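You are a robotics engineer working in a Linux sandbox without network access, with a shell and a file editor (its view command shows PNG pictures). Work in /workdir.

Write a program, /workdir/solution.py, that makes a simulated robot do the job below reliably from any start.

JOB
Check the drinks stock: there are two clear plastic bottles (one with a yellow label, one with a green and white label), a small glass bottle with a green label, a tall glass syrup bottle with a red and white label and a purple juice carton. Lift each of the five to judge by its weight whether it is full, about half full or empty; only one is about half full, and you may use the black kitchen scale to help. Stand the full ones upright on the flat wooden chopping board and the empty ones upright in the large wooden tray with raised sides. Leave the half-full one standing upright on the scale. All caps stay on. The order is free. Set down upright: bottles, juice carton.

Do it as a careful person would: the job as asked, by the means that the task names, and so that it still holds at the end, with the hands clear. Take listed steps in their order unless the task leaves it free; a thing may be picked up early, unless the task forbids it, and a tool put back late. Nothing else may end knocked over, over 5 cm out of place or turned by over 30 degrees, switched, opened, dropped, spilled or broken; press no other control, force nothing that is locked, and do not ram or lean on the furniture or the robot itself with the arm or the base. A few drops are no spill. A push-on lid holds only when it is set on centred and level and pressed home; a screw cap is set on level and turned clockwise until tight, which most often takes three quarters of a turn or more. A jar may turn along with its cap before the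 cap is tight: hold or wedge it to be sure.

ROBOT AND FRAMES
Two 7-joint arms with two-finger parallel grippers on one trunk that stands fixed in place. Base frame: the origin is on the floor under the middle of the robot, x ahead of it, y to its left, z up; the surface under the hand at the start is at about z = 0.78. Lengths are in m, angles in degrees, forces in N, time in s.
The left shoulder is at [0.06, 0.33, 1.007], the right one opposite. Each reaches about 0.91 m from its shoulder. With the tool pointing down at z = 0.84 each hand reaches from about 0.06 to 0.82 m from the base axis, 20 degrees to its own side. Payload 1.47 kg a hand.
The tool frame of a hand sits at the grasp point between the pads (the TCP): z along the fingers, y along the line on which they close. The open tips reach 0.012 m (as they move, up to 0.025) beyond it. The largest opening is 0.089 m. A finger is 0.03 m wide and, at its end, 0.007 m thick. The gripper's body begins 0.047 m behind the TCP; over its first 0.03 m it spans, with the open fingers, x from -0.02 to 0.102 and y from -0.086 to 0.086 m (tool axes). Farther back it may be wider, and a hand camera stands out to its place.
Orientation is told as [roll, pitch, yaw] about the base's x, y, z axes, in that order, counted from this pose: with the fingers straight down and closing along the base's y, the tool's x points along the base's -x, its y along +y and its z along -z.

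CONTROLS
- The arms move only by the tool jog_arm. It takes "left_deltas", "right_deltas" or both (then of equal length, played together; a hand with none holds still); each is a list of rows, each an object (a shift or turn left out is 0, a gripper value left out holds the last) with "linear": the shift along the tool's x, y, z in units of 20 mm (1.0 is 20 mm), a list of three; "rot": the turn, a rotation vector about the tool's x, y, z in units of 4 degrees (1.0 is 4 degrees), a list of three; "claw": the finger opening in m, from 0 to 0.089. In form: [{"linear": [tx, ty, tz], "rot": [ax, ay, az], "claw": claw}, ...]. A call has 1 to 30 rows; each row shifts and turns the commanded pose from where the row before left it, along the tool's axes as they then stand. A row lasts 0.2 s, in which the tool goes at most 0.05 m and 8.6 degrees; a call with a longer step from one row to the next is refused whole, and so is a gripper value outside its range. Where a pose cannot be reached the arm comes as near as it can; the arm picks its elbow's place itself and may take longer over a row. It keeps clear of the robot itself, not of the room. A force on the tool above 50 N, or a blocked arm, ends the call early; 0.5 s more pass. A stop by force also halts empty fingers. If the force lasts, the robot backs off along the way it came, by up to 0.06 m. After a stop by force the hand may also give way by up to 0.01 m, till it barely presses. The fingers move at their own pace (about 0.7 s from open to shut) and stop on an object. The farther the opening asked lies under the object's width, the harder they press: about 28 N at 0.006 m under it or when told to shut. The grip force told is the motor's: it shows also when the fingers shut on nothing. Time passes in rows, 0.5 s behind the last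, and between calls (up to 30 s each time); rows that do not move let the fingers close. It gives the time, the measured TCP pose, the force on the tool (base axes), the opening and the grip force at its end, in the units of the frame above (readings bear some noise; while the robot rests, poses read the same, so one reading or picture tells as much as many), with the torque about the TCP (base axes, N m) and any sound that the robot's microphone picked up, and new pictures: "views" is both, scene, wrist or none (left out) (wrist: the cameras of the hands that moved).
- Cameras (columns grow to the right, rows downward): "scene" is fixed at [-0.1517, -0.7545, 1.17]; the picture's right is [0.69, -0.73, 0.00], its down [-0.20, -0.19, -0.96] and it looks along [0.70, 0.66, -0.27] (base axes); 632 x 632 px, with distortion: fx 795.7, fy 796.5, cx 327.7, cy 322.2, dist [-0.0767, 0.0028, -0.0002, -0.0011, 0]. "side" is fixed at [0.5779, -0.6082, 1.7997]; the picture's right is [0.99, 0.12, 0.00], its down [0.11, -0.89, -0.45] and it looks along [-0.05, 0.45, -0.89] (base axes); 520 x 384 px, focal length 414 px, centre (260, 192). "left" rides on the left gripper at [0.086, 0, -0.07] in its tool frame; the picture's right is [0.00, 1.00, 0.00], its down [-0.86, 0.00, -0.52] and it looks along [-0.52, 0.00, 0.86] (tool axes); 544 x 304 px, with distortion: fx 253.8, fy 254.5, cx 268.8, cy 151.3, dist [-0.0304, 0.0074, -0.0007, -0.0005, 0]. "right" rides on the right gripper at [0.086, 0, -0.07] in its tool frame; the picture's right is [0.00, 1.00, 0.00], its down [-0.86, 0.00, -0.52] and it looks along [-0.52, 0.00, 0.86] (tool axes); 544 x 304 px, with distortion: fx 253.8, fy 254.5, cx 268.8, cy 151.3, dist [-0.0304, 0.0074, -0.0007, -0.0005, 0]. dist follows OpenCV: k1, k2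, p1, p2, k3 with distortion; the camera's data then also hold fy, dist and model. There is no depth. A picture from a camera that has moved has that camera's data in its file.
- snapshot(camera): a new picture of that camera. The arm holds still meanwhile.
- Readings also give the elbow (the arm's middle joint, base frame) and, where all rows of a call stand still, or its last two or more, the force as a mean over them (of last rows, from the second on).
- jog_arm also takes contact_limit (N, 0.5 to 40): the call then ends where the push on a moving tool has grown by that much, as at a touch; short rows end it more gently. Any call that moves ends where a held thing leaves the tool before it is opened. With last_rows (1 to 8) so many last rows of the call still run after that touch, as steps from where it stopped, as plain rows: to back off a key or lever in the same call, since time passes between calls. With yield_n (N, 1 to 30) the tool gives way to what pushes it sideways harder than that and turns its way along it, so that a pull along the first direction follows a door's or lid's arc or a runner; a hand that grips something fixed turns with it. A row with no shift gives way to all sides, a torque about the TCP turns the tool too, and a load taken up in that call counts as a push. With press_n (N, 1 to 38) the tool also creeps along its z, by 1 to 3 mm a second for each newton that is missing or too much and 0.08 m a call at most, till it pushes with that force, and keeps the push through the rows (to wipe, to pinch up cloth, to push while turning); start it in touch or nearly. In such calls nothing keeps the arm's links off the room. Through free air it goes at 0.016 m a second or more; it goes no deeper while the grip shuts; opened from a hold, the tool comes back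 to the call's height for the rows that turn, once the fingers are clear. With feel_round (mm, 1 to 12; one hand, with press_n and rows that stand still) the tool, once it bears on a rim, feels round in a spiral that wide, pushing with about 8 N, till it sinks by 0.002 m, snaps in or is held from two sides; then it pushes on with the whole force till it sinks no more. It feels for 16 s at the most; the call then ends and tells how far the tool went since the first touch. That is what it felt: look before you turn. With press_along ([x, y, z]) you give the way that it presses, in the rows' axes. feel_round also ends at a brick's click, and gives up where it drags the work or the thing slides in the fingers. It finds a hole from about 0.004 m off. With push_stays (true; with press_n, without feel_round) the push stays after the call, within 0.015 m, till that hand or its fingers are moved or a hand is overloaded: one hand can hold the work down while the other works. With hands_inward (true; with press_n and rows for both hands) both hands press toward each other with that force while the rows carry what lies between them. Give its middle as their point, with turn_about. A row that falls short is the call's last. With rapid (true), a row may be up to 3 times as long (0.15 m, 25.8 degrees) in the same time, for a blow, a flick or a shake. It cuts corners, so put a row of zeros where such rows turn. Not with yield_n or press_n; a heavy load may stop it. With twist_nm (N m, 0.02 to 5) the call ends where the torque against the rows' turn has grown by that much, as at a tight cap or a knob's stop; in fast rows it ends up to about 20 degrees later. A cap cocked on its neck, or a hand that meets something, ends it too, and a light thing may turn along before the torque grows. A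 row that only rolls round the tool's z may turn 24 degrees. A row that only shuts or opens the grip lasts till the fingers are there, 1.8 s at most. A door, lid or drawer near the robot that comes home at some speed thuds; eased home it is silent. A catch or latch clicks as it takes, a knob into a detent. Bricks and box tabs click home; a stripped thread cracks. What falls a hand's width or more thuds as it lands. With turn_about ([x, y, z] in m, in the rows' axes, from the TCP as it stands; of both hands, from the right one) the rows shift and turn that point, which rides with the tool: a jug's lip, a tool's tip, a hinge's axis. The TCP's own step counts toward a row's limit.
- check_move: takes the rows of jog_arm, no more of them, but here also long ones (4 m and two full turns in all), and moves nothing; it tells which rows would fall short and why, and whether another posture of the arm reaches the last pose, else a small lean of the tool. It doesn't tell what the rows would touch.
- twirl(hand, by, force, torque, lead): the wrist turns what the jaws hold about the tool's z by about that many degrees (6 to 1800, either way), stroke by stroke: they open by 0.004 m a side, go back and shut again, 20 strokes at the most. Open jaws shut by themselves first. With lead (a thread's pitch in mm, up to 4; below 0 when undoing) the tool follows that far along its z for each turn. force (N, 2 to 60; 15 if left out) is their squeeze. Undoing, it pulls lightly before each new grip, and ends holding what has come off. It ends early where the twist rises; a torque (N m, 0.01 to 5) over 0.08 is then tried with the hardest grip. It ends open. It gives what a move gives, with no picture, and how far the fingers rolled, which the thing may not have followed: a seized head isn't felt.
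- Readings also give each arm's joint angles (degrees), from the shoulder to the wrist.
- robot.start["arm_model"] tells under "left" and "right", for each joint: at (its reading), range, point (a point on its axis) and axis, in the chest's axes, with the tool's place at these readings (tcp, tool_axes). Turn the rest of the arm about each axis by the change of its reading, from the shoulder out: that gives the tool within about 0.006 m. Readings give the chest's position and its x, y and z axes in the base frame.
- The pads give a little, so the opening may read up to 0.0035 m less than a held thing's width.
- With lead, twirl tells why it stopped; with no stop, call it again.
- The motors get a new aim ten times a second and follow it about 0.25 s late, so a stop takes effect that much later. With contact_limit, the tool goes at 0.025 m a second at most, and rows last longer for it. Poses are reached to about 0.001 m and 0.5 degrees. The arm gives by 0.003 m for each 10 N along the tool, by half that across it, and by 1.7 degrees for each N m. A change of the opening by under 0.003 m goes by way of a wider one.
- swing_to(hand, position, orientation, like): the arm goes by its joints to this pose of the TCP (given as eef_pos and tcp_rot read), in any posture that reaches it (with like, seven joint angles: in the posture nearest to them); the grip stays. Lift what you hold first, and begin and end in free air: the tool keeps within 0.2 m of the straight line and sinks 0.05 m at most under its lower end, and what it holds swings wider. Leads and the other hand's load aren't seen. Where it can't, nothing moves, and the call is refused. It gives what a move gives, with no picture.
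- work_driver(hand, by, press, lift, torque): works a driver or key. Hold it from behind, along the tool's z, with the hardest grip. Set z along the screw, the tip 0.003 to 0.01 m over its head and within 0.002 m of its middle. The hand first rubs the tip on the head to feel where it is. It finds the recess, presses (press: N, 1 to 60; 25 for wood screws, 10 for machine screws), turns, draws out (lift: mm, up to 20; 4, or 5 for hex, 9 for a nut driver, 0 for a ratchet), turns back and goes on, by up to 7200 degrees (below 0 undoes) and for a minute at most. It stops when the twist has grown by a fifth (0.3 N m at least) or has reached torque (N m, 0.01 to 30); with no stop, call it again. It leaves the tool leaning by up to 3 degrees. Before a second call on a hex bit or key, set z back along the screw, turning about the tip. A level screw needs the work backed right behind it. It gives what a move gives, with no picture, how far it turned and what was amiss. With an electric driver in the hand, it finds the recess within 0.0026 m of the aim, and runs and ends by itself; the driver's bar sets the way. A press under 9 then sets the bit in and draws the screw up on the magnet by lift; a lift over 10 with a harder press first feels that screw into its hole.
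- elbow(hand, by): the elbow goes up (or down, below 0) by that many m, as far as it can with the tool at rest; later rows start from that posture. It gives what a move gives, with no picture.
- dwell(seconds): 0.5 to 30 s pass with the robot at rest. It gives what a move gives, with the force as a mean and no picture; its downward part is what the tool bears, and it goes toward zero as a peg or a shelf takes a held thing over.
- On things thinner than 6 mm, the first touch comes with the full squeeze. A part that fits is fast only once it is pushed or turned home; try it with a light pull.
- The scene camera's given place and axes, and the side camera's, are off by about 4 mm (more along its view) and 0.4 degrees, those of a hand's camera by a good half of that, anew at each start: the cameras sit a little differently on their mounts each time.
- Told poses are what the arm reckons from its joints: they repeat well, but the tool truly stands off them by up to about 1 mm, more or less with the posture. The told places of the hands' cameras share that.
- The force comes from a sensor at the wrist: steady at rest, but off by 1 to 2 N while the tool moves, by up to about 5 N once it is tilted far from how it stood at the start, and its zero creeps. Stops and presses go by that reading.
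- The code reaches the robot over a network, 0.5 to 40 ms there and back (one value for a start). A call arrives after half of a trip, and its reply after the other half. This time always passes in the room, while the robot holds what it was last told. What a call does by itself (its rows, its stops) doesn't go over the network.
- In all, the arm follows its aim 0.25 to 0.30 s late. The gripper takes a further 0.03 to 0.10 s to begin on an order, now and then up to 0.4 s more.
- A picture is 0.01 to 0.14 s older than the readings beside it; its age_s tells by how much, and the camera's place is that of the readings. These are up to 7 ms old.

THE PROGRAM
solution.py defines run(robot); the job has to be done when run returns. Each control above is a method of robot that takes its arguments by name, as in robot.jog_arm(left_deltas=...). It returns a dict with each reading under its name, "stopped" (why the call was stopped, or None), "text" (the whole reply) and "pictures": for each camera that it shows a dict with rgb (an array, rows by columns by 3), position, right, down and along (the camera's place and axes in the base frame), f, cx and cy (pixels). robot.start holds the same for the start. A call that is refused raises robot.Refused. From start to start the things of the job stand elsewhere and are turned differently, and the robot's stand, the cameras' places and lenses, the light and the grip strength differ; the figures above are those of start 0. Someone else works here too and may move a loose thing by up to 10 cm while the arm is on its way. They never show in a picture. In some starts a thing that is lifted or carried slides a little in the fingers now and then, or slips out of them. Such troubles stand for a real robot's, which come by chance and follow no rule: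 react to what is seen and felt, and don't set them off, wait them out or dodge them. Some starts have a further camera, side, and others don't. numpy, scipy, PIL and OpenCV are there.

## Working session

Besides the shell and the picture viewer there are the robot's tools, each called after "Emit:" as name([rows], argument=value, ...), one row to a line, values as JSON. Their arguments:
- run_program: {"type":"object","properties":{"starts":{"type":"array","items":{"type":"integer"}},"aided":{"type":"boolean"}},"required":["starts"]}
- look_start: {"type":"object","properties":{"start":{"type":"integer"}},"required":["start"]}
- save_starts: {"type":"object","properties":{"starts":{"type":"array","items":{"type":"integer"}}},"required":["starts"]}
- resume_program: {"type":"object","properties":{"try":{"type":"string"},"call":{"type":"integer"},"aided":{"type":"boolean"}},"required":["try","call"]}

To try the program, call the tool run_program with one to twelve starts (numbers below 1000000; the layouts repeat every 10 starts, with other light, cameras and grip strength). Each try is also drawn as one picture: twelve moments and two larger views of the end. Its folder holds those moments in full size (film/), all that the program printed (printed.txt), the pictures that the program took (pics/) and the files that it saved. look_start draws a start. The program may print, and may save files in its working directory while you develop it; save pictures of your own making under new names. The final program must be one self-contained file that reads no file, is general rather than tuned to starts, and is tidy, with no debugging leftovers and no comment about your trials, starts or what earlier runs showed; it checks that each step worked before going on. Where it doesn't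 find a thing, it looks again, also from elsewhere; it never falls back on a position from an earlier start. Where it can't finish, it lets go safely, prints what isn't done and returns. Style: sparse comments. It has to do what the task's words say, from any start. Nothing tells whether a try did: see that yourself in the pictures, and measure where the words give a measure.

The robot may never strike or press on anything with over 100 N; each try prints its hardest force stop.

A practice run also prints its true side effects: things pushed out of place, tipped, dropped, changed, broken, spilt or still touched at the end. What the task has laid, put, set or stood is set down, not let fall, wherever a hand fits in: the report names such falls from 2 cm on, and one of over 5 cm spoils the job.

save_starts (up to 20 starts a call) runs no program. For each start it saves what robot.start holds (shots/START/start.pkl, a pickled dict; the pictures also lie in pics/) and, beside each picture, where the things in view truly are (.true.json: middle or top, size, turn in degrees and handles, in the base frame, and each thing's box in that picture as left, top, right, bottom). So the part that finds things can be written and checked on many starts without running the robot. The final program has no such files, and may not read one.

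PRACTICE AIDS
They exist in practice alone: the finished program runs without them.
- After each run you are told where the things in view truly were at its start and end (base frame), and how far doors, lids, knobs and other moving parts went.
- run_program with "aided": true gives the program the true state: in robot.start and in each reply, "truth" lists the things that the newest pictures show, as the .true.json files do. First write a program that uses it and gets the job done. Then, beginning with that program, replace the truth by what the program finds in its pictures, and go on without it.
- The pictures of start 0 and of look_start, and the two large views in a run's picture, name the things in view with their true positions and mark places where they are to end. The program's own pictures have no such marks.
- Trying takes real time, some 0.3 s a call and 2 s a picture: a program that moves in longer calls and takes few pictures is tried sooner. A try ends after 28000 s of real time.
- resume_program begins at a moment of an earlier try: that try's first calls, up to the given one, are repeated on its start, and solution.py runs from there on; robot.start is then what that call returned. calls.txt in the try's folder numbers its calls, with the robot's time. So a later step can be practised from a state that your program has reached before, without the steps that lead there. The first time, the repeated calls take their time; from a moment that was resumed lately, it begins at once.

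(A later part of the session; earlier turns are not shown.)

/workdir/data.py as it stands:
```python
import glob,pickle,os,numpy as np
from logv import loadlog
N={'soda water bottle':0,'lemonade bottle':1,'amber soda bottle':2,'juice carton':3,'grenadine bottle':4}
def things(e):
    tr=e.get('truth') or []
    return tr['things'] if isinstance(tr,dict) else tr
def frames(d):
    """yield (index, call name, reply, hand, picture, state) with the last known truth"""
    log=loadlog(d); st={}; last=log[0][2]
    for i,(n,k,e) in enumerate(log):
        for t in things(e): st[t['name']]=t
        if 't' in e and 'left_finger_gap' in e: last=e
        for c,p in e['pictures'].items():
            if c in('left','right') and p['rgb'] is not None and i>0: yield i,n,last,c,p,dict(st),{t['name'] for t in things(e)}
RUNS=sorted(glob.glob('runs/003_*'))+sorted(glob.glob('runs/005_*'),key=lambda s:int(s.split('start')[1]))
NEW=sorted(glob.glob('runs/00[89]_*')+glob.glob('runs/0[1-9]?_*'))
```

Emit:
run_program(starts=[45,46,47,48,49,50,52,53,54,55,56,57])

```text
start 45: the program ran to its end; ended at 231 s after 145 calls; force stops 0; side effects: none; picture: runs/014_start45/film.png
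truly, at the start (base frame, m): soda water bottle middle [0.392, -0.112, 0.886], turned -43.0 degrees; tray top [0.545, -0.33, 0.789], turned 0.0 degrees; lemonade bottle middle [0.505, -0.115, 0.896], turned 73.0 degrees; amber soda bottle middle [0.678, -0.008, 0.862], turned -61.0 degrees; board top [0.428, 0.343, 0.796], turned 77.0 degrees; juice carton middle [0.701, -0.108, 0.896], turned -2.0 degrees; grenadine bottle middle [0.774, -0.006, 0.929], turned 72.0 degrees; kitchen scale pan top [0.438, 0.03, 0.798], turned -90.0 degrees; lid middle [0.392, -0.112, 0.99], turned -43.0 degrees; lid middle [0.505, -0.115, 1.008], turned 73.0 degrees; kitchen scale middle [0.42, 0.03, 0.789], turned -90.0 degrees; kitchen scale tare button middle [0.334, -0.025, 0.799], slid to -0.0 (shut 0.0, open 0.002); lid middle [0.701, -0.108, 1.011], turned -2.0 degrees; wooden board middle [0.428, 0.343, 0.788], turned 77.0 degrees; wooden tray middle [0.545, -0.33, 0.811], turned 0.0 degrees; lid middle [0.774, -0.006, 1.071], turned 72.0 degrees
truly, at the end (base frame, m): soda water bottle middle [0.617, -0.365, 0.895], turned -65.0 degrees; tray top [0.545, -0.33, 0.789], turned 0.0 degrees; lemonade bottle middle [0.47, -0.287, 0.905], turned 61.0 degrees; amber soda bottle middle [0.471, 0.407, 0.878], turned -81.0 degrees; board top [0.428, 0.343, 0.796], turned 77.0 degrees; juice carton middle [0.415, 0.279, 0.912], turned 60.0 degrees; grenadine bottle middle [0.438, 0.028, 0.947], turned 60.0 degrees; kitchen scale pan top [0.438, 0.03, 0.798], turned -90.0 degrees; lid middle [0.415, 0.279, 1.027], turned 60.0 degrees; lid middle [0.47, -0.287, 1.017], turned 61.0 degrees; lid middle [0.617, -0.365, 0.999], turned -65.0 degrees
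truly, parts that move: kitchen scale tare button slides from 0 (shut) to 2 (open) mm: -0 at the start, -0 to -0 on the way, -0 at the end; right table drawer slides from 0 (shut) to 320 (open) mm: 0 at the start, 0 to 0 on the way, 0 at the end; left table drawer slides from 0 (shut) to 320 (open) mm: 0 at the start, 0 to 0 on the way, 0 at the end
145 All five drinks stand where they belong.

start 46: the program ran to its end; ended at 228 s after 144 calls; force stops 0; side effects: none; picture: runs/014_start46/film.png
truly, at the start (base frame, m): soda water bottle middle [0.424, -0.068, 0.886], turned -126.0 degrees; tray top [0.545, -0.28, 0.789], turned 0.0 degrees; lemonade bottle middle [0.595, -0.048, 0.896], turned -45.0 degrees; amber soda bottle middle [0.701, 0.043, 0.862], turned -122.0 degrees; board top [0.42, 0.33, 0.796], turned -90.0 degrees; juice carton middle [0.69, -0.05, 0.896], turned -90.0 degrees; grenadine bottle middle [0.804, -0.052, 0.929], turned -31.0 degrees; kitchen scale pan top [0.438, 0.08, 0.798], turned -90.0 degrees; lid middle [0.424, -0.068, 0.99], turned -126.0 degrees; lid middle [0.595, -0.048, 1.008], turned -45.0 degrees; kitchen scale middle [0.42, 0.08, 0.789], turned -90.0 degrees; wooden board middle [0.42, 0.33, 0.788], turned -90.0 degrees; kitchen scale tare button middle [0.334, 0.025, 0.799], slid to -0.0 (shut 0.0, open 0.002); lid middle [0.69, -0.05, 1.011], turned -90.0 degrees; teaspoon middle [0.723, 0.299, 0.845], turned -105.0 degrees; mesh strainer middle [0.693, 0.371, 0.83], turned -112.0 degrees
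truly, at the end (base frame, m): soda water bottle middle [0.474, -0.231, 0.895], turned -133.0 degrees; tray top [0.545, -0.28, 0.789], turned 0.0 degrees; lemonade bottle middle [0.622, -0.238, 0.905], turned -33.0 degrees; amber soda bottle middle [0.4, 0.407, 0.878], turned -116.0 degrees; board top [0.42, 0.33, 0.796], turned -90.0 degrees; juice carton middle [0.429, 0.266, 0.912], turned -31.0 degrees; grenadine bottle middle [0.444, 0.087, 0.947], turned -3.0 degrees; kitchen scale pan top [0.438, 0.08, 0.798], turned -90.0 degrees; lid middle [0.429, 0.266, 1.027], turned -31.0 degrees
truly, parts that move: kitchen scale tare button slides from 0 (shut) to 2 (open) mm: -0 at the start, -0 to -0 on the way, -0 at the end; right table drawer slides from 0 (shut) to 320 (open) mm: 0 at the start, 0 to 0 on the way, 0 at the end
144 All five drinks stand where they belong.

start 47: the program ran to its end; ended at 231 s after 142 calls; force stops 0; side effects: none; picture: runs/014_start47/film.png
truly, at the start (base frame, m): soda water bottle middle [0.347, -0.131, 0.886], turned 0.0 degrees; tray top [0.545, -0.33, 0.789], turned 0.0 degrees; lemonade bottle middle [0.534, -0.117, 0.896], turned 178.0 degrees; amber soda bottle middle [0.588, -0.012, 0.862], turned 30.0 degrees; board top [0.406, 0.32, 0.796], turned -80.0 degrees; juice carton middle [0.679, -0.025, 0.896], turned -173.0 degrees; grenadine bottle middle [0.811, -0.095, 0.929], turned 124.0 degrees; kitchen scale pan top [0.438, 0.03, 0.798], turned -90.0 degrees; lid middle [0.347, -0.131, 0.99], turned 0.0 degrees; lid middle [0.534, -0.117, 1.008], turned 178.0 degrees; lid middle [0.679, -0.025, 1.011], turned -173.0 degrees; kitchen scale tare button middle [0.334, -0.025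, 0.799], slid to -0.0 (shut 0.0, open 0.002); kitchen scale middle [0.42, 0.03, 0.789], turned -90.0 degrees; wooden board middle [0.406, 0.32, 0.788], turned -80.0 degrees; wooden tray middle [0.545, -0.33, 0.811], turned 0.0 degrees
truly, at the end (base frame, m): soda water bottle middle [0.621, -0.29, 0.895], turned 10.0 degrees; tray top [0.545, -0.33, 0.789], turned 0.0 degrees; lemonade bottle middle [0.477, -0.29, 0.905], turned 158.0 degrees; amber soda bottle middle [0.351, 0.388, 0.878], turned 38.0 degrees; board top [0.406, 0.32, 0.796], turned -80.0 degrees; juice carton middle [0.421, 0.257, 0.912], turned -121.0 degrees; grenadine bottle middle [0.445, 0.038, 0.947], turned 150.0 degrees; kitchen scale pan top [0.438, 0.03, 0.798], turned -90.0 degrees; lid middle [0.477, -0.29, 1.017], turned 158.0 degrees; lid middle [0.421, 0.257, 1.027], turned -121.0 degrees
truly, parts that move: kitchen scale tare button slides from 0 (shut) to 2 (open) mm: -0 at the start, -0 to -0 on the way, -0 at the end; right table drawer slides from 0 (shut) to 320 (open) mm: 0 at the start, 0 to 0 on the way, 0 at the end
142 All five drinks stand where they belong.

start 48: the program ran to its end; ended at 203 s after 139 calls; force stops 0; side effects: none; picture: runs/014_start48/film.png
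truly, at the start (base frame, m): soda water bottle middle [0.429, -0.106, 0.886], turned 87.0 degrees; tray top [0.568, -0.374, 0.789], turned 177.0 degrees; lemonade bottle middle [0.558, -0.113, 0.896], turned -118.0 degrees; amber soda bottle middle [0.703, 0.0, 0.862], turned 169.0 degrees; board top [0.42, 0.28, 0.796], turned -90.0 degrees; juice carton middle [0.652, -0.125, 0.896], turned 89.0 degrees; grenadine bottle middle [0.773, -0.15, 0.929], turned 98.0 degrees; kitchen scale pan top [0.438, 0.03, 0.798], turned -90.0 degrees; lid middle [0.429, -0.106, 0.99], turned 87.0 degrees; lid middle [0.558, -0.113, 1.008], turned -118.0 degrees; kitchen scale middle [0.42, 0.03, 0.789], turned -90.0 degrees; lid middle [0.652, -0.125, 1.011], turned 88.0 degrees; kitchen scale tare button middle [0.334, -0.025, 0.799], slid to -0.0 (shut 0.0, open 0.002); wooden board middle [0.42, 0.28, 0.788], turned -90.0 degrees; lid middle [0.773, -0.15, 1.071], turned 98.0 degrees
truly, at the end (base frame, m): soda water bottle middle [0.461, -0.327, 0.895], turned 56.0 degrees; tray top [0.568, -0.374, 0.789], turned 177.0 degrees; lemonade bottle middle [0.609, -0.343, 0.905], turned -128.0 degrees; amber soda bottle middle [0.426, 0.219, 0.878], turned -166.0 degrees; board top [0.42, 0.28, 0.796], turned -90.0 degrees; juice carton middle [0.426, 0.351, 0.912], turned 151.0 degrees; grenadine bottle middle [0.441, 0.029, 0.947], turned 126.0 degrees; kitchen scale pan top [0.438, 0.03, 0.798], turned -90.0 degrees; lid middle [0.426, 0.351, 1.027], turned 151.0 degrees; lid middle [0.461, -0.327, 0.999], turned 56.0 degrees; lid middle [0.609, -0.343, 1.017], turned -128.0 degrees
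truly, parts that move: kitchen scale tare button slides from 0 (shut) to 2 (open) mm: -0 at the start, -0 to -0 on the way, -0 at the end; right table drawer slides from 0 (shut) to 320 (open) mm: 0 at the start, 0 to 0 on the way, 0 at the end
139 All five drinks stand where they belong.

start 49: the program ran to its end; ended at 283 s after 178 calls; force stops 0; side effects: none; picture: runs/014_start49/film.png
truly, at the start (base frame, m): soda water bottle middle [0.282, -0.169, 0.886], turned -78.0 degrees; tray top [0.495, -0.38, 0.789], turned 0.0 degrees; lemonade bottle middle [0.54, -0.161, 0.896], turned 75.0 degrees; amber soda bottle middle [0.626, -0.051, 0.862], turned 145.0 degrees; board top [0.374, 0.289, 0.796], turned -81.0 degrees; juice carton middle [0.716, -0.176, 0.896], turned 93.0 degrees; grenadine bottle middle [0.762, -0.066, 0.929], turned -112.0 degrees; kitchen scale pan top [0.388, -0.02, 0.798], turned -90.0 degrees; lid middle [0.282, -0.169, 0.99], turned -78.0 degrees; lid middle [0.54, -0.161, 1.008], turned 75.0 degrees; kitchen scale middle [0.37, -0.02, 0.789], turned -90.0 degrees; wooden board middle [0.374, 0.289, 0.788], turned -81.0 degrees; kitchen scale tare button middle [0.284, -0.075, 0.799], slid to -0.0 (shut 0.0, open 0.002); teaspoon middle [0.673, 0.199, 0.845], turned -105.0 degrees; mesh strainer middle [0.643, 0.271, 0.83], turned -112.0 degrees; lid middle [0.762, -0.066, 1.071], turned -112.0 degrees
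truly, at the end (base frame, m): soda water bottle middle [0.416, -0.339, 0.895], turned -74.0 degrees; tray top [0.495, -0.38, 0.789], turned 0.0 degrees; lemonade bottle middle [0.569, -0.341, 0.905], turned 54.0 degrees; amber soda bottle middle [0.365, 0.357, 0.878], turned -176.0 degrees; board top [0.374, 0.289, 0.796], turned -81.0 degrees; juice carton middle [0.388, 0.226, 0.912], turned 150.0 degrees; grenadine bottle middle [0.387, -0.017, 0.947], turned -115.0 degrees; kitchen scale pan top [0.388, -0.02, 0.798], turned -90.0 degrees; lid middle [0.416, -0.339, 0.999], turned -74.0 degrees; lid middle [0.569, -0.341, 1.017], turned 54.0 degrees; lid middle [0.388, 0.226, 1.027], turned 150.0 degrees
truly, parts that move: kitchen scale tare button slides from 0 (shut) to 2 (open) mm: -0 at the start, -0 to -0 on the way, -0 at the end; right table drawer slides from 0 (shut) to 320 (open) mm: 0 at the start, 0 to 0 on the way, 0 at the end; left table drawer slides from 0 (shut) to 320 (open) mm: 0 at the start, 0 to 0 on the way, 0 at the end
178 All five drinks stand where they belong.

start 50: the program ran to its end; ended at 206 s after 142 calls; force stops 0; side effects: none; picture: runs/014_start50/film.png
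truly, at the start (base frame, m): soda water bottle middle [0.401, -0.114, 0.886], turned 114.0 degrees; tray top [0.545, -0.33, 0.789], turned 0.0 degrees; lemonade bottle middle [0.55, -0.11, 0.896], turned -90.0 degrees; amber soda bottle middle [0.61, 0.0, 0.862], turned -90.0 degrees; board top [0.404, 0.301, 0.796], turned 3.0 degrees; juice carton middle [0.648, -0.095, 0.896], turned 41.0 degrees; grenadine bottle middle [0.821, -0.098, 0.929], turned 98.0 degrees; kitchen scale pan top [0.438, 0.03, 0.798], turned -90.0 degrees; lid middle [0.401, -0.114, 0.99], turned 114.0 degrees; lid middle [0.55, -0.11, 1.008], turned -90.0 degrees; lid middle [0.648, -0.095, 1.011], turned 41.0 degrees; kitchen scale middle [0.42, 0.03, 0.789], turned -90.0 degrees; kitchen scale tare button middle [0.334, -0.025, 0.799], slid to -0.0 (shut 0.0, open 0.002); wooden board middle [0.404, 0.301, 0.788], turned 3.0 degrees; wooden tray middle [0.545, -0.33, 0.811], turned 0.0 degrees
truly, at the end (base frame, m): soda water bottle middle [0.627, -0.37, 0.895], turned 77.0 degrees; tray top [0.545, -0.33, 0.789], turned 0.0 degrees; lemonade bottle middle [0.477, -0.289, 0.905], turned -109.0 degrees; amber soda bottle middle [0.334, 0.268, 0.878], turned -56.0 degrees; board top [0.404, 0.301, 0.796], turned 3.0 degrees; juice carton middle [0.469, 0.3, 0.912], turned 58.0 degrees; grenadine bottle middle [0.443, 0.03, 0.947], turned 123.0 degrees; kitchen scale pan top [0.438, 0.03, 0.798], turned -90.0 degrees; lid middle [0.469, 0.3, 1.027], turned 58.0 degrees; lid middle [0.477, -0.289, 1.017], turned -109.0 degrees; lid middle [0.627, -0.37, 0.999], turned 77.0 degrees
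truly, parts that move: kitchen scale tare button slides from 0 (shut) to 2 (open) mm: -0 at the start, -0 to -0 on the way, -0 at the end; right table drawer slides from 0 (shut) to 320 (open) mm: 0 at the start, 0 to 0 on the way, 0 at the end
142 All five drinks stand where they belong.

start 52: the program ran to its end; ended at 240 s after 158 calls; force stops 0; side effects: none; picture: runs/014_start52/film.png
truly, at the start (base frame, m): soda water bottle middle [0.42, -0.06, 0.886], turned -90.0 degrees; tray top [0.528, -0.303, 0.789], turned -177.0 degrees; lemonade bottle middle [0.585, -0.055, 0.896], turned 175.0 degrees; amber soda bottle middle [0.566, 0.212, 0.862], turned 75.0 degrees; board top [0.471, 0.398, 0.796], turned -1.0 degrees; juice carton middle [0.735, -0.039, 0.896], turned 63.0 degrees; grenadine bottle middle [0.841, 0.035, 0.929], turned -22.0 degrees; kitchen scale pan top [0.488, 0.08, 0.798], turned -90.0 degrees; lid middle [0.42, -0.06, 0.99], turned -90.0 degrees; lid middle [0.585, -0.055, 1.008], turned 175.0 degrees; kitchen scale tare button middle [0.384, 0.025, 0.799], slid to -0.0 (shut 0.0, open 0.002); kitchen scale middle [0.47, 0.08, 0.789], turned -90.0 degrees; lid middle [0.735, -0.039, 1.011], turned 63.0 degrees
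truly, at the end (base frame, m): soda water bottle middle [0.451, -0.268, 0.895], turned -100.0 degrees; tray top [0.528, -0.303, 0.789], turned -177.0 degrees; lemonade bottle middle [0.597, -0.26, 0.905], turned 163.0 degrees; amber soda bottle middle [0.407, 0.394, 0.878], turned 93.0 degrees; board top [0.471, 0.398, 0.796], turned -1.0 degrees; juice carton middle [0.539, 0.395, 0.912], turned 98.0 degrees; grenadine bottle middle [0.491, 0.078, 0.947], turned -32.0 degrees; kitchen scale pan top [0.488, 0.08, 0.798], turned -90.0 degrees; lid middle [0.539, 0.395, 1.027], turned 98.0 degrees; lid middle [0.451, -0.268, 0.999], turned -100.0 degrees
truly, parts that move: kitchen scale tare button slides from 0 (shut) to 2 (open) mm: -0 at the start, -0 to -0 on the way, -0 at the end; right table drawer slides from 0 (shut) to 320 (open) mm: 0 at the start, 0 to 0 on the way, 0 at the end; left table drawer slides from 0 (shut) to 320 (open) mm: 0 at the start, 0 to 0 on the way, 0 at the end
158 All five drinks stand where they belong.

start 53: the program ran to its end; ended at 192 s after 131 calls; force stops 0; side effects: none; picture: runs/014_start53/film.png
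truly, at the start (base frame, m): soda water bottle middle [0.47, -0.119, 0.886], turned -92.0 degrees; tray top [0.576, -0.365, 0.789], turned 8.0 degrees; lemonade bottle middle [0.6, -0.11, 0.896], turned -90.0 degrees; amber soda bottle middle [0.687, -0.009, 0.862], turned 98.0 degrees; board top [0.459, 0.297, 0.796], turned 103.0 degrees; juice carton middle [0.692, -0.115, 0.896], turned -14.0 degrees; grenadine bottle middle [0.842, -0.046, 0.929], turned 69.0 degrees; kitchen scale pan top [0.488, 0.03, 0.798], turned -90.0 degrees; lid middle [0.47, -0.119, 0.99], turned -92.0 degrees; lid middle [0.6, -0.11, 1.008], turned -90.0 degrees; kitchen scale tare button middle [0.384, -0.025, 0.799], slid to -0.0 (shut 0.0, open 0.002); kitchen scale middle [0.47, 0.03, 0.789], turned -90.0 degrees; lid middle [0.692, -0.115, 1.011], turned -14.0 degrees; wooden board middle [0.459, 0.297, 0.788], turned 103.0 degrees
truly, at the end (base frame, m): soda water bottle middle [0.497, -0.34, 0.895], turned -120.0 degrees; tray top [0.576, -0.365, 0.789], turned 7.0 degrees; lemonade bottle middle [0.645, -0.324, 0.905], turned -81.0 degrees; amber soda bottle middle [0.474, 0.23, 0.878], turned 121.0 degrees; board top [0.459, 0.297, 0.796], turned 103.0 degrees; juice carton middle [0.446, 0.359, 0.912], turned 61.0 degrees; grenadine bottle middle [0.491, 0.035, 0.947], turned 88.0 degrees; kitchen scale pan top [0.488, 0.03, 0.798], turned -90.0 degrees; lid middle [0.446, 0.359, 1.027], turned 61.0 degrees; lid middle [0.497, -0.34, 0.999], turned -120.0 degrees
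truly, parts that move: kitchen scale tare button slides from 0 (shut) to 2 (open) mm: -0 at the start, -0 to -0 on the way, -0 at the end; right table drawer slides from 0 (shut) to 320 (open) mm: 0 at the start, 0 to 0 on the way, 0 at the end
131 All five drinks stand where they belong.

start 54: the program ran to its end; ended at 201 s after 139 calls; force stops 0; side effects: none; picture: runs/014_start54/film.png
truly, at the start (base frame, m): soda water bottle middle [0.443, -0.175, 0.886], turned -9.0 degrees; tray top [0.553, -0.387, 0.789], turned 0.0 degrees; lemonade bottle middle [0.54, -0.161, 0.896], turned 68.0 degrees; amber soda bottle middle [0.738, -0.05, 0.862], turned 113.0 degrees; board top [0.456, 0.255, 0.796], turned -80.0 degrees; juice carton middle [0.756, -0.16, 0.896], turned -33.0 degrees; grenadine bottle middle [0.863, -0.116, 0.929], turned 169.0 degrees; kitchen scale pan top [0.488, -0.02, 0.798], turned -90.0 degrees; lid middle [0.443, -0.175, 0.99], turned -9.0 degrees; lid middle [0.54, -0.161, 1.008], turned 68.0 degrees; kitchen scale tare button middle [0.384, -0.075, 0.799], slid to -0.0 (shut 0.0, open 0.002); kitchen scale middle [0.47, -0.02, 0.789], turned -90.0 degrees; wooden board middle [0.456, 0.255, 0.788], turned -80.0 degrees; lid middle [0.756, -0.16, 1.011], turned -33.0 degrees
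truly, at the end (base frame, m): soda water bottle middle [0.48, -0.343, 0.895], turned -34.0 degrees; tray top [0.553, -0.387, 0.789], turned 0.0 degrees; lemonade bottle middle [0.631, -0.343, 0.905], turned 47.0 degrees; amber soda bottle middle [0.466, 0.187, 0.878], turned 142.0 degrees; board top [0.456, 0.255, 0.796], turned -80.0 degrees; juice carton middle [0.447, 0.318, 0.912], turned -31.0 degrees; grenadine bottle middle [0.494, -0.017, 0.947], turned -171.0 degrees; kitchen scale pan top [0.488, -0.02, 0.798], turned -90.0 degrees; lid middle [0.447, 0.318, 1.027], turned -31.0 degrees; lid middle [0.48, -0.343, 0.999], turned -34.0 degrees; ribbed glass middle [0.45, 0.97, 1.388], turned -90.0 degrees; lid middle [0.631, -0.343, 1.017], turned 47.0 degrees
truly, parts that move: kitchen scale tare button slides from 0 (shut) to 2 (open) mm: -0 at the start, -0 to -0 on the way, -0 at the end
139 All five drinks stand where they belong.

start 55: the program ran to its end; ended at 220 s after 136 calls; force stops 0; side effects: none; picture: runs/014_start55/film.png
truly, at the start (base frame, m): soda water bottle middle [0.392, -0.112, 0.886], turned -43.0 degrees; tray top [0.545, -0.33, 0.789], turned 0.0 degrees; lemonade bottle middle [0.505, -0.115, 0.896], turned 73.0 degrees; amber soda bottle middle [0.678, -0.008, 0.862], turned -61.0 degrees; board top [0.428, 0.343, 0.796], turned 77.0 degrees; juice carton middle [0.701, -0.108, 0.896], turned -2.0 degrees; grenadine bottle middle [0.774, -0.006, 0.929], turned 72.0 degrees; kitchen scale pan top [0.438, 0.03, 0.798], turned -90.0 degrees; lid middle [0.505, -0.115, 1.008], turned 73.0 degrees; lid middle [0.392, -0.112, 0.99], turned -43.0 degrees; lid middle [0.701, -0.108,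 1.011], turned -2.0 degrees; wooden tray middle [0.545, -0.33, 0.811], turned 0.0 degrees; kitchen scale middle [0.42, 0.03, 0.789], turned -90.0 degrees; kitchen scale tare button middle [0.334, -0.025, 0.799], slid to -0.0 (shut 0.0, open 0.002); lid middle [0.774, -0.006, 1.071], turned 72.0 degrees; wooden board middle [0.428, 0.343, 0.788], turned 77.0 degrees
truly, at the end (base frame, m): soda water bottle middle [0.622, -0.369, 0.895], turned -65.0 degrees; tray top [0.545, -0.33, 0.789], turned 0.0 degrees; lemonade bottle middle [0.469, -0.289, 0.905], turned 61.0 degrees; amber soda bottle middle [0.471, 0.4, 0.878], turned -82.0 degrees; board top [0.428, 0.343, 0.796], turned 77.0 degrees; juice carton middle [0.413, 0.277, 0.912], turned 61.0 degrees; grenadine bottle middle [0.437, 0.031, 0.947], turned 61.0 degrees; kitchen scale pan top [0.438, 0.03, 0.798], turned -90.0 degrees; lid middle [0.413, 0.277, 1.027], turned 61.0 degrees; lid middle [0.469, -0.289, 1.017], turned 61.0 degrees; lid middle [0.622, -0.369, 0.999], turned -65.0 degrees
truly, parts that move: kitchen scale tare button slides from 0 (shut) to 2 (open) mm: -0 at the start, -0 to -0 on the way, -0 at the end
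136 All five drinks stand where they belong.

start 56: the program ran to its end; ended at 227 s after 144 calls; force stops 0; side effects: none; picture: runs/014_start56/film.png
truly, at the start (base frame, m): soda water bottle middle [0.424, -0.068, 0.886], turned -126.0 degrees; tray top [0.545, -0.28, 0.789], turned 0.0 degrees; lemonade bottle middle [0.595, -0.048, 0.896], turned -45.0 degrees; amber soda bottle middle [0.701, 0.043, 0.862], turned -122.0 degrees; board top [0.42, 0.33, 0.796], turned -90.0 degrees; juice carton middle [0.69, -0.05, 0.896], turned -90.0 degrees; grenadine bottle middle [0.804, -0.052, 0.929], turned -31.0 degrees; kitchen scale pan top [0.438, 0.08, 0.798], turned -90.0 degrees; lid middle [0.424, -0.068, 0.99], turned -126.0 degrees; lid middle [0.595, -0.048, 1.008], turned -45.0 degrees; kitchen scale middle [0.42, 0.08, 0.789], turned -90.0 degrees; kitchen scale tare button middle [0.334, 0.025, 0.799], slid to -0.0 (shut 0.0, open 0.002); lid middle [0.69, -0.05, 1.011], turned -90.0 degrees; wooden board middle [0.42, 0.33, 0.788], turned -90.0 degrees
truly, at the end (base frame, m): soda water bottle middle [0.473, -0.242, 0.895], turned -132.0 degrees; tray top [0.545, -0.28, 0.789], turned 0.0 degrees; lemonade bottle middle [0.623, -0.245, 0.905], turned -49.0 degrees; amber soda bottle middle [0.395, 0.404, 0.878], turned -116.0 degrees; board top [0.42, 0.33, 0.796], turned -90.0 degrees; juice carton middle [0.423, 0.262, 0.912], turned -32.0 degrees; grenadine bottle middle [0.44, 0.079, 0.947], turned 0.0 degrees; kitchen scale pan top [0.438, 0.08, 0.798], turned -90.0 degrees; lid middle [0.423, 0.262, 1.027], turned -32.0 degrees
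truly, parts that move: kitchen scale tare button slides from 0 (shut) to 2 (open) mm: -0 at the start, -0 to -0 on the way, -0 at the end; right table drawer slides from 0 (shut) to 320 (open) mm: 0 at the start, 0 to 0 on the way, 0 at the end
144 All five drinks stand where they belong.

start 57: the program ran to its end; ended at 223 s after 143 calls; force stops 0; side effects: none; picture: runs/014_start57/film.png
truly, at the start (base frame, m): soda water bottle middle [0.347, -0.131, 0.886], turned 0.0 degrees; tray top [0.545, -0.33, 0.789], turned 0.0 degrees; lemonade bottle middle [0.534, -0.117, 0.896], turned 178.0 degrees; amber soda bottle middle [0.588, -0.012, 0.862], turned 30.0 degrees; board top [0.406, 0.32, 0.796], turned -80.0 degrees; juice carton middle [0.679, -0.025, 0.896], turned -173.0 degrees; grenadine bottle middle [0.811, -0.095, 0.929], turned 124.0 degrees; kitchen scale pan top [0.438, 0.03, 0.798], turned -90.0 degrees; lid middle [0.347, -0.131, 0.99], turned 0.0 degrees; lid middle [0.534, -0.117, 1.008], turned 178.0 degrees; kitchen scale tare button middle [0.334, -0.025, 0.799], slid to -0.0 (shut 0.0, open 0.002); lid middle [0.679, -0.025, 1.011], turned -173.0 degrees; kitchen scale middle [0.42, 0.03, 0.789], turned -90.0 degrees; wooden tray middle [0.545, -0.33, 0.811], turned 0.0 degrees; wooden board middle [0.406, 0.32, 0.788], turned -80.0 degrees
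truly, at the end (base frame, m): soda water bottle middle [0.633, -0.292, 0.895], turned 10.0 degrees; tray top [0.545, -0.33, 0.789], turned 0.0 degrees; lemonade bottle middle [0.481, -0.289, 0.905], turned 159.0 degrees; amber soda bottle middle [0.345, 0.39, 0.878], turned 23.0 degrees; board top [0.406, 0.32, 0.796], turned -80.0 degrees; juice carton middle [0.419, 0.25, 0.912], turned -122.0 degrees; grenadine bottle middle [0.445, 0.029, 0.947], turned 149.0 degrees; kitchen scale pan top [0.438, 0.03, 0.798], turned -90.0 degrees; lid middle [0.481, -0.289, 1.017], turned 159.0 degrees; lid middle [0.419, 0.25, 1.027], turned -122.0 degrees
truly, parts that move: kitchen scale tare button slides from 0 (shut) to 2 (open) mm: -0 at the start, -0 to -0 on the way, -0 at the end
143 All five drinks stand where they belong.
```

```bash
cd /workdir && python rep.py runs/014_start49 runs/014_start52 2>&1 | head -120
```

```text
== runs/014_start49 179 calls 283.4 s
 14 survey [None, None, None, None, None, None, None, None]
 14 PET yellow r t40 c0.09 sl0 W36g,empty path(up85 h118 l26) sl1 td-0
 36 small glass r t40 c0.17 sl1 W351g,full path(up87 h57 l40) sl0 td1
 57 PET green l t40 c0.21 sl0 W0g,empty path(up85 h98 l23) sl2 td-1
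 80 juice carton r t40 c0.38 sl11 W329g,full td22
 98 juice carton r t40 c0.18 sl20 W308g,full td2
 114 syrup l t56 c0.25 sl0 W1076g,half path(up58 h63 l32) sl0 td1
 136 juice carton r t40 c0.12 sl0 W301g,full path(up131 h34 l13) sl8 td-8
 177 survey [None, None, None, None, None, None, None, None]
== runs/014_start52 159 calls 240.1 s
 14 survey [None, None, None, None, None, None, None, None]
 14 PET green l t40 c0.1 sl1 W32g,empty path(up86 h109 l27) sl0 td1
 36 small glass r t40 c0.1 sl0 W340g,full path(up57 h122 l25) sl1 td-0
 58 PET yellow l t40 c0.14 sl0 W33g,empty path(up85 h77 l24) sl2 td-2
 81 juice carton l t40 c0.22 sl29 td0
 97 juice carton l t40 c0.2 sl1 W327g,full path(up86 h61 l40) sl2 td-2
 118 syrup l t56 c0.16 sl1 W1112g,half path(up59 h154 l31) sl2 td-1
 157 survey [None, None, None, None, None, None, None, None]
```

```bash
cd /workdir && cat build.sh && ./build.sh && wc -l solution.py && sed -n 1,400p solution.py
```

```text
#!/bin/sh
cd /workdir/src; cat a_model.py b_see.py c_plan.py d_arm.py e_job.py $1 > ../solution.py; cd ..; python -c "import solution"
1064 solution.py
"""Weigh five drinks in the hand and sort them: full to the board, empty to the tray, half full to the scale."""
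from contextlib import suppress
from dataclasses import dataclass, field

import cv2
import numpy as np
from scipy import optimize, sparse
from scipy.sparse.csgraph import dijkstra
from scipy.spatial.transform import Rotation

TABLE = 0.78
OPEN = 0.089
CLEAR_Z = 1.16
SIDE = {"left": 1, "right": -1}
OTHER = {"left": "right", "right": "left"}
TOOL_DOWN = np.diag([-1.0, 1.0, -1.0])


@dataclass(eq=False)
class Drink:
    name: str
    colour: str
    tiers: tuple  # (radius or half width, height) of stacked parts, the cap last
    cap_depth: float
    grip: float  # height of the TCP over the foot
    width: float
    tare: float  # kg
    content: float  # kg when full
    tilts: tuple = (20, 30, 40, 48, 56, 65, 73)
    square: bool = False
    xy: np.ndarray = None
    yaw: float = 0.0
    foot: float = TABLE
    slide: float = 0.0  # how far it has slid down in the fingers
    weights: list = field(default_factory=list)
    tries: int = 0

    @property
    def radius(self):
        return self.tiers[0][0]

    @property
    def height(self):
        return self.tiers[-1][1]

    @property
    def hang(self):
        return self.grip + self.slide

    @property
    def necked(self):
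        """Whether it is held well below the cap, which then keeps it from sliding out."""
        return self.grip < self.height - 0.04

    @property
    def crown(self):
        """The coloured part seen from above: half width of its square, radius, top and depth."""
        if self.square:
            return self.radius, 0.0, self.tiers[0][1], self.cap_depth
        return 0.0, self.tiers[-1][0], self.height, self.cap_depth

    def prisms(self):
        half = self.radius if self.square else 0.0
        tiers = [(r - half, self.foot + h) for r, h in self.tiers]
        return [(self.xy, self.yaw, (half, half), tiers)]

    def solids(self, above):
        """Corner points of its convex parts higher than a level."""
        angles = np.radians(self.yaw + np.arange(45, 405, 90 if self.square else 30))
        ring = np.c_[np.cos(angles), np.sin(angles)] * (1.42 if self.square else 1.1)
        return [np.array([[*xy, z] for xy in self.xy + r * ring for z in (max(above, self.foot), self.foot + h)])
                for r, h in self.tiers if self.foot + h > above]


@dataclass(eq=False)
class Place:
    name: str
    half: tuple
    floor: float
    spots: tuple  # (u, v, extra cost) in the place's own axes
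    rims: tuple = ()
    marks: tuple = ()  # light patches on a dark body: (u, half length, half width, weight)
    xy: np.ndarray = None
    yaw: float = 0.0

    def world(self, uv):
        return self.xy + np.asarray(uv) @ turn(self.yaw).T

    def local(self, xy):
        return (np.asarray(xy) - self.xy) @ turn(self.yaw)

    def holds(self, drink):
        if self.marks:
            return np.linalg.norm(self.local(drink.xy) - self.spots[0][:2]) < 0.03
        return (np.abs(self.local(drink.xy)) + drink.radius < self.half).all()

    def prisms(self):
        parts = [(self.xy, self.yaw, self.half, [(0.0, TABLE + self.floor)])]
        if self.rims:
            (a, b), w = self.half, 0.007
            for s in (-1, 1):
                parts.append((self.world([0, s * (b - w)]), self.yaw, (a, w), [(0.0, TABLE + self.rims[0])]))
                parts.append((self.world([s * (a - w), 0]), self.yaw, (w, b), [(0.0, TABLE + self.rims[1])]))
        return parts


def make_drinks():
    return [
        Drink("plastic bottle with the green label", "yellow",
              ((0.032, 0.15), (0.027, 0.172), (0.02, 0.19), (0.016, 0.216)), 0.014, 0.207, 0.031, 0.03, 0.5),
        Drink("plastic bottle with the yellow label", "yellow",
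              ((0.033, 0.16), (0.027, 0.185), (0.02, 0.205), (0.016, 0.236)), 0.018, 0.226, 0.031, 0.03, 0.5),
        Drink("small glass bottle", "green",
              ((0.027, 0.1), (0.021, 0.125), (0.0145, 0.166)), 0.007, 0.155, 0.03, 0.16, 0.195),
        Drink("juice carton", "purple",
              ((0.0345, 0.221), (0.0135, 0.236)), 0.004, 0.206, 0.068, 0.035, 0.275, square=True),
        Drink("syrup bottle", "red",
              ((0.036, 0.19), (0.027, 0.21), (0.0165, 0.301)), 0.025, 0.25, 0.027, 0.63, 0.91, tilts=(56, 65, 73)),
    ]


def make_places():
    def mirrored(*spots):
        return tuple({(su * u, sv * v, c) for u, v, c in spots for su in (-1, 1) for sv in (-1, 1)})

    return {
        "full": Place("board", (0.14, 0.11), 0.016,
                      mirrored((0.066, 0, 0), (0.07, 0.025, 0.08), (0.078, 0.05, 0.25), (0, 0.05, 0.6), (0, 0, 0.7))),
        "half": Place("scale", (0.11, 0.085), 0.018, ((0.018, 0, 0),),
                      marks=((-0.086, 0.0135, 0.031, 1), (0.09, 0.004, 0.022, 3))),
        "empty": Place("tray", (0.23, 0.155), 0.009,
                       mirrored((0.075, 0.04, 0), (0.13, 0.06, 0.1), (0.13, 0, 0.1), (0, 0.06, 0.2), (0, 0, 0.2)),
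                       rims=(0.048, 0.062)),
    }


# Geometry. A pose is (x, y, z, heading, tilt from straight down), with the camera on the upper side of the hand.

def turn(degrees):
    c, s = np.cos(np.radians(degrees)), np.sin(np.radians(degrees))
    return np.array([[c, -s], [s, c]])


def wrap(angle, period=360.0):
    return (angle + period / 2) % period - period / 2


def tool_axes(poses):
    yaw, tilt = np.radians(poses[..., 3]), np.radians(poses[..., 4])
    c, s, ct, st = np.cos(yaw), np.sin(yaw), np.cos(tilt), np.sin(tilt)
    columns = [(ct * c, ct * s, st), (s, -c, 0 * c), (st * c, st * s, -ct)]
    return np.stack([np.stack(column, -1) for column in columns], -1)


def shoulder(hand):
    return np.array([0.06, 0.33 * SIDE[hand], 1.007])


def bearing(hand, xy):
    d = np.asarray(xy) - shoulder(hand)[:2]
    return np.degrees(np.arctan2(d[..., 1], d[..., 0]))


def shifted(pose, up=0.0, back=0.0):
    return pose + np.array([*(turn(pose[3]) @ [-back, 0]), up, 0, 0])


def sample(path, step=0.01):
    path = np.asarray(path, float)
    along = np.r_[0, np.cumsum(span(np.diff(path, axis=0)) + 1e-9)]
    at = np.linspace(0, along[-1], int(along[-1] / step) + 2)
    return np.stack([np.interp(at, along, column) for column in path.T], -1)


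def span(steps):
    return np.linalg.norm(steps * [1, 1, 1, 0.004, 0.004], axis=-1)


def wrist_centre(hand, poses):
    z = tool_axes(poses)[..., 2]
    flange = poses[..., :3] - 0.247 * z - shoulder(hand)
    across = flange - z * np.sum(flange * z, -1, keepdims=True)
    return flange - 0.076 * across / np.linalg.norm(across, axis=-1, keepdims=True)


def reach_margin(hand, poses):
    distance = np.linalg.norm(wrist_centre(hand, poses), axis=-1)
    return np.minimum(0.643 - distance, distance - 0.19)


HAND_BALLS = np.array([
    [0, 0.03, -0.072, 0.027], [0, -0.03, -0.072, 0.027], [0, 0, -0.072, 0.027],
    [0, 0.02, -0.112, 0.036], [0, -0.02, -0.112, 0.036], [0, 0, -0.155, 0.047], [0, 0, -0.2, 0.05],
    [0, 0, -0.25, 0.055], [-0.042, 0, -0.104, 0.027], [0.092, 0, -0.082, 0.025], [0.06, 0, -0.105, 0.014],
    [-0.065, 0, -0.25, 0.062], [-0.04, 0.05, -0.25, 0.055], [-0.04, -0.05, -0.25, 0.055]])


def finger_tip(gap):
    return 0.012 + 0.013 * np.sqrt(max(1 - gap / OPEN, 0))


def arm_balls(hand, poses, gap):
    y, tip = gap / 2, finger_tip(gap)
    finger = np.array([[0.009, y + 0.004, tip - 0.006, 0.008], [-0.009, y + 0.004, tip - 0.006, 0.008],
                       [0, y + 0.006, tip - 0.024, 0.015], [0, y + 0.012, -0.038, 0.017],
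                       [0, 0.052 + 0.48 * y, -0.06, 0.014]])
    balls = np.vstack([HAND_BALLS, finger, finger * [1, -1, 1, 1]])
    centres = poses[:, None, :3] + np.einsum("nij,kj->nki", tool_axes(poses), balls[:, :3])
    wrist = wrist_centre(hand, poses)
    distance = np.linalg.norm(wrist, axis=-1)
    bend = np.arccos(np.clip((distance ** 2 + 0.351 ** 2 - 0.298 ** 2) / (2 * 0.351 * distance), -1, 1))
    rise = bend - 0.22 - np.arcsin(wrist[:, 2] / distance)
    inward = -wrist[:, :2] / np.linalg.norm(wrist[:, :2], axis=-1, keepdims=True)
    forearm = np.c_[inward * np.cos(rise)[:, None], np.sin(rise)]
    links = (shoulder(hand) + wrist)[:, None] + forearm[:, None] * np.array([0.07, 0.15, 0.23])[:, None]
    return np.concatenate([centres, links], 1), np.r_[balls[:, 3], 0.06, 0.06, 0.06]


def load_discs(drink, poses):
    if drink.square:
        r = drink.radius
        discs = [(u * r / 2, v * r / 2, h, r * 0.71) for u in (-1, 1) for v in (-1, 1) for h in (0, 0.1)]
    else:
        discs = [(0, 0, 0, drink.radius)] + [(0, 0, h, r) for r, h in drink.tiers]
    u, v, h, radii = np.array(discs).T
    c, s = np.cos(np.radians(poses[:, 3:4])), np.sin(np.radians(poses[:, 3:4]))
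    centres = np.stack([poses[:, :1] + c * u - s * v, poses[:, 1:2] + s * u + c * v,
                        poses[:, 2:3] - drink.hang + h], -1)
    return centres, radii


def distance_to(prisms, centres, flat=0.0, round_=0.0):
    """Least distance, per row, from balls (round_) or level discs (flat) to upright prisms."""
    best = np.full(len(centres), 1.0)
    x, y, z = np.moveaxis(centres, -1, 0)
    for xy, yaw, half, tiers in prisms:
        if (z - round_).min() > tiers[-1][1] + 0.08:
            continue
        c, s = turn(yaw)[:, 0]
        u = np.abs(c * (x - xy[0]) + s * (y - xy[1])) - half[0]
        v = np.abs(c * (y - xy[1]) - s * (x - xy[0])) - half[1]
        level = np.hypot(np.maximum(u, 0), np.maximum(v, 0)) + np.minimum(np.maximum(u, v), 0) - flat
        for radius, top in tiers:
            a, b = level - radius, z - top
            d = np.hypot(np.maximum(a, 0), np.maximum(b, 0)) + np.minimum(np.maximum(a, b), 0)
            best = np.minimum(best, (d - round_).min(-1))
    return best


# Seeing. Only the hand cameras are used.

COLOURS = {  # least and most hue, shift of the hue with saturation, least and most saturation, least brightness
    "yellow": (46, 85, 45, 0.33, 2, 90), "green": (95, 148, 0, 0.3, 2, 30), "red": (-17, 13, 0, 0.33, 2, 90),
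    "purple": (245, 290, 0, 0.14, 2, 45), "board": (24, 72, 0, 0.13, 2, 110), "tray": (21, 52, 0, 0.35, 2, 70),
    "scale": (-200, 200, 0, -1, 0.3, 105)}
TABLE_TINT = np.array([1.085, 1.0, 0.945])
WORKSPACE = (0.1, -0.76), (1.1, 0.76)


@dataclass
class Sighting:
    xy: np.ndarray
    yaw: float
    match: float  # overlap of the fitted outline and the coloured patch
    seen: float  # share of the outline that is in plain view


def colour_cast(picture):
    """The camera's gain of each channel, from a picture of the whole work area."""
    rgb = picture["rgb"][::3, ::3].reshape(-1, 3).astype(float)
    rgb = rgb[(rgb.max(1) < 245) & (rgb.min(1) > 10)]
    return np.median(rgb / rgb[:, 1:2], axis=0) / TABLE_TINT


class View:
    """A hand camera's picture, freed of distortion and colour cast."""

    def __init__(self, picture, cast, tcp, axes, gap, balls=()):
        self.eye, self.focal = np.array(picture["position"]), picture["f"]
        lens = np.array([[self.focal, 0, picture["cx"]], [0, picture.get("fy", self.focal), picture["cy"]], [0, 0, 1]])
        self.matrix = lens @ np.array([picture["right"], picture["down"], picture["along"]])
        rgb = cv2.undistort(picture["rgb"].astype(np.float32), lens, np.array(picture.get("dist", [0.0] * 5)))
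        rgb = cv2.GaussianBlur(rgb, (0, 0), 0.7)
        self.shape, self.blown = rgb.shape[:2], rgb.min(-1) > 220
        self.glare = np.clip((rgb[..., 1] - 238) / 10, 0, 1)
        unclipped = np.clip((250 - rgb) / 15, 0, 1)
        self.hsv = cv2.cvtColor(np.minimum(rgb / cast ** unclipped, 255).astype(np.float32), cv2.COLOR_RGB2HSV)
        edge = (0, finger_tip(gap)), (0.009, finger_tip(gap)), (0, -0.045), (0.025, -0.045)
        finger = np.array([[x, gap / 2 + y, z] for x in (-0.015, 0.015) for y, z in edge])
        hidden = self.cover(tcp + finger * [1, side, 1] @ axes.T for side in (-1, 1)).astype(np.uint8)
        for centre, radius in balls:
            depth = (centre - self.eye) @ self.matrix[2]
            if depth > 2 * radius:
                pixel = self.project(centre).astype(int).tolist()
                cv2.circle(hidden, pixel, int(1.4 * self.focal * radius / depth), 1, -1)
        self.hidden = hidden > 0

    def project(self, points):
        p = (points - self.eye) @ self.matrix.T
        return np.clip(p[..., :2] / np.maximum(p[..., 2:], 1e-3), -5000, 5000)

    def on_level(self, pixels, z):
        rays = np.c_[pixels, np.ones(len(pixels))] @ np.linalg.inv(self.matrix).T
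        return self.eye[:2] + rays[:, :2] * (self.eye[2] - z) / np.maximum(-rays[:, 2:], 1e-3)

    def cover(self, solids):
        mask = np.zeros(self.shape, np.uint8)
        for corners in solids:
            if ((corners - self.eye) @ self.matrix[2]).min() > 0.005:
                cv2.fillConvexPoly(mask, cv2.convexHull(np.round(self.project(corners)).astype(np.int32)), 1)
        return mask > 0

    def clear(self, drinks, above):
        return ~self.hidden & ~self.cover(s for d in drinks if d.xy is not None for s in d.solids(above))

    def colour(self, name):
        hue_from, hue_to, shift, pale, vivid, dark = COLOURS[name]
        hue, saturation, brightness = np.moveaxis(self.hsv, -1, 0)
        if name == "yellow":  # overexposed yellow turns pale
            saturation = np.maximum(saturation, np.minimum(saturation * (1 + self.glare), 0.5))
        hue = hue + shift * (saturation - 0.5)
        inside = [((hue_to - hue_from) / 2 - np.abs(wrap(hue - (hue_from + hue_to) / 2))) / 8,
                  (saturation - pale) / (0.2 if name == "tray" else 0.1), (vivid - saturation) / 0.1,
                  (brightness / dark - 1) / 0.4]
        return np.clip(np.min(inside, axis=0) + 0.5, 0, 1).astype(np.float32)

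    def lay_out(self, image, points, outside=0.0):
        pixels = self.project(points).astype(np.float32)
        return cv2.remap(image, pixels[..., 0], pixels[..., 1], cv2.INTER_LINEAR, borderValue=outside)

    def held_crown(self, drink, pose, slides):
        """Top views of the held drink in the hand's level axes, one for each supposed slide; nan where hidden."""
        half, radius, top, _ = drink.crown
        size = np.full(2, half + radius + 0.005)
        xy = pose[:2] + grid(-size, size, 0.001) @ turn(pose[3]).T
        image = np.where(self.hidden, np.float32("nan"), self.colour(drink.colour))
        levels = (np.full(xy.shape[:2], pose[2] - drink.grip + top - slide) for slide in slides)
        return np.array([self.lay_out(image, np.dstack([xy, z]), np.nan) for z in levels])

    def fit(self, drink, others):
        """Fit the outline of the drink's crown near where it is thought to stand."""
        half, radius, top, depth = drink.crown
        centre = np.r_[drink.xy, drink.foot + top - depth / 2]
        metre = self.focal / max((centre - self.eye) @ self.matrix[2], 0.03)
        reach = int((1.42 * half + radius + depth / 2 + 0.014) * metre) + 2
        steps = np.arange(-reach, reach + 1, reach // 40 + 1)
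        pixels = (self.project(centre) + np.stack(np.meshgrid(steps, steps), -1).reshape(-1, 2)).astype(int)
        known = ((pixels >= 0) & (pixels < self.shape[::-1])).all(1)
        known[known] = (self.clear(others, centre[2]) & ~self.blown)[pixels[known, 1], pixels[known, 0]]
        shown = self.colour(drink.colour)[pixels[known, 1], pixels[known, 0]]
        layers = np.array([self.on_level(pixels, drink.foot + top - z) for z in np.linspace(0, depth, 4)]) - drink.xy

        def outline(p):
            uv = np.abs((layers - p[:2]) @ turn(drink.yaw + 1000 * p[2])) - half
            gaps = np.linalg.norm(np.maximum(uv, 0), axis=-1) + np.minimum(uv.max(-1), 0) - radius
            return np.clip(0.5 - gaps.min(0) / (2 / metre + 0.001), 0, 1)

        p, free = np.zeros(3), np.eye(3)[:3 if drink.square else 2]
        if shown.sum() > 5:
            p = optimize.least_squares(lambda q: outline(q @ free)[known] - shown, np.zeros(len(free)),
                                       x_scale=0.002, xtol=1e-3, ftol=1e-3, max_nfev=40).x @ free
        model = outline(p)
        match = np.minimum(model[known], shown).sum() / (np.maximum(model[known], shown).sum() + 1e-6)
        return Sighting(drink.xy + p[:2], drink.yaw + 1000 * p[2], match, model[known].sum() / (model.sum() + 1e-6))


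def grid(low, high, cell):
    return np.stack(np.meshgrid(*(np.arange(a, b + 1e-9, cell) for a, b in zip(low, high)), indexing="ij"), -1)


def best_match(evidence, cell, size, template, yaws):
    """For each cell the best score of the turned template, and that turn."""
    n = int(size / cell) * cell
    offsets = grid((-n, -n), (n, n), cell)
    scores = []
    for yaw in yaws:
        inside, around = template(offsets @ turn(yaw))
        around = around * (inside == 0)
        kernel = inside / inside.sum() - around / around.sum()
        scores.append(cv2.filter2D(evidence, -1, kernel.astype(np.float32), borderType=cv2.BORDER_CONSTANT))
    return np.max(scores, axis=0), np.asarray(yaws)[np.argmax(scores, axis=0)]


def place_scores(place, views, drinks, taken=(), area=WORKSPACE, cell=0.005):
    xy = grid(*area, cell)
    level = TABLE + (0.6 * place.rims[0] if place.rims else place.floor)
    points = np.dstack([xy, np.full(xy.shape[:2], level)])
    evidence = 0
    for view in views:
        shown, known = view.colour(place.name), view.clear(drinks, level)
        if place.marks:
            shown = cv2.dilate(shown, np.ones((3, 3)))
        else:
            known &= ~view.blown
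        evidence += view.lay_out((2 * shown - 1) * known, points)
    evidence = np.clip(evidence, -1, 1)
    for other in taken:
        evidence[(np.abs(other.local(xy)) < np.add(other.half, 0.01)).all(-1)] = -1

    def template(uv):
```

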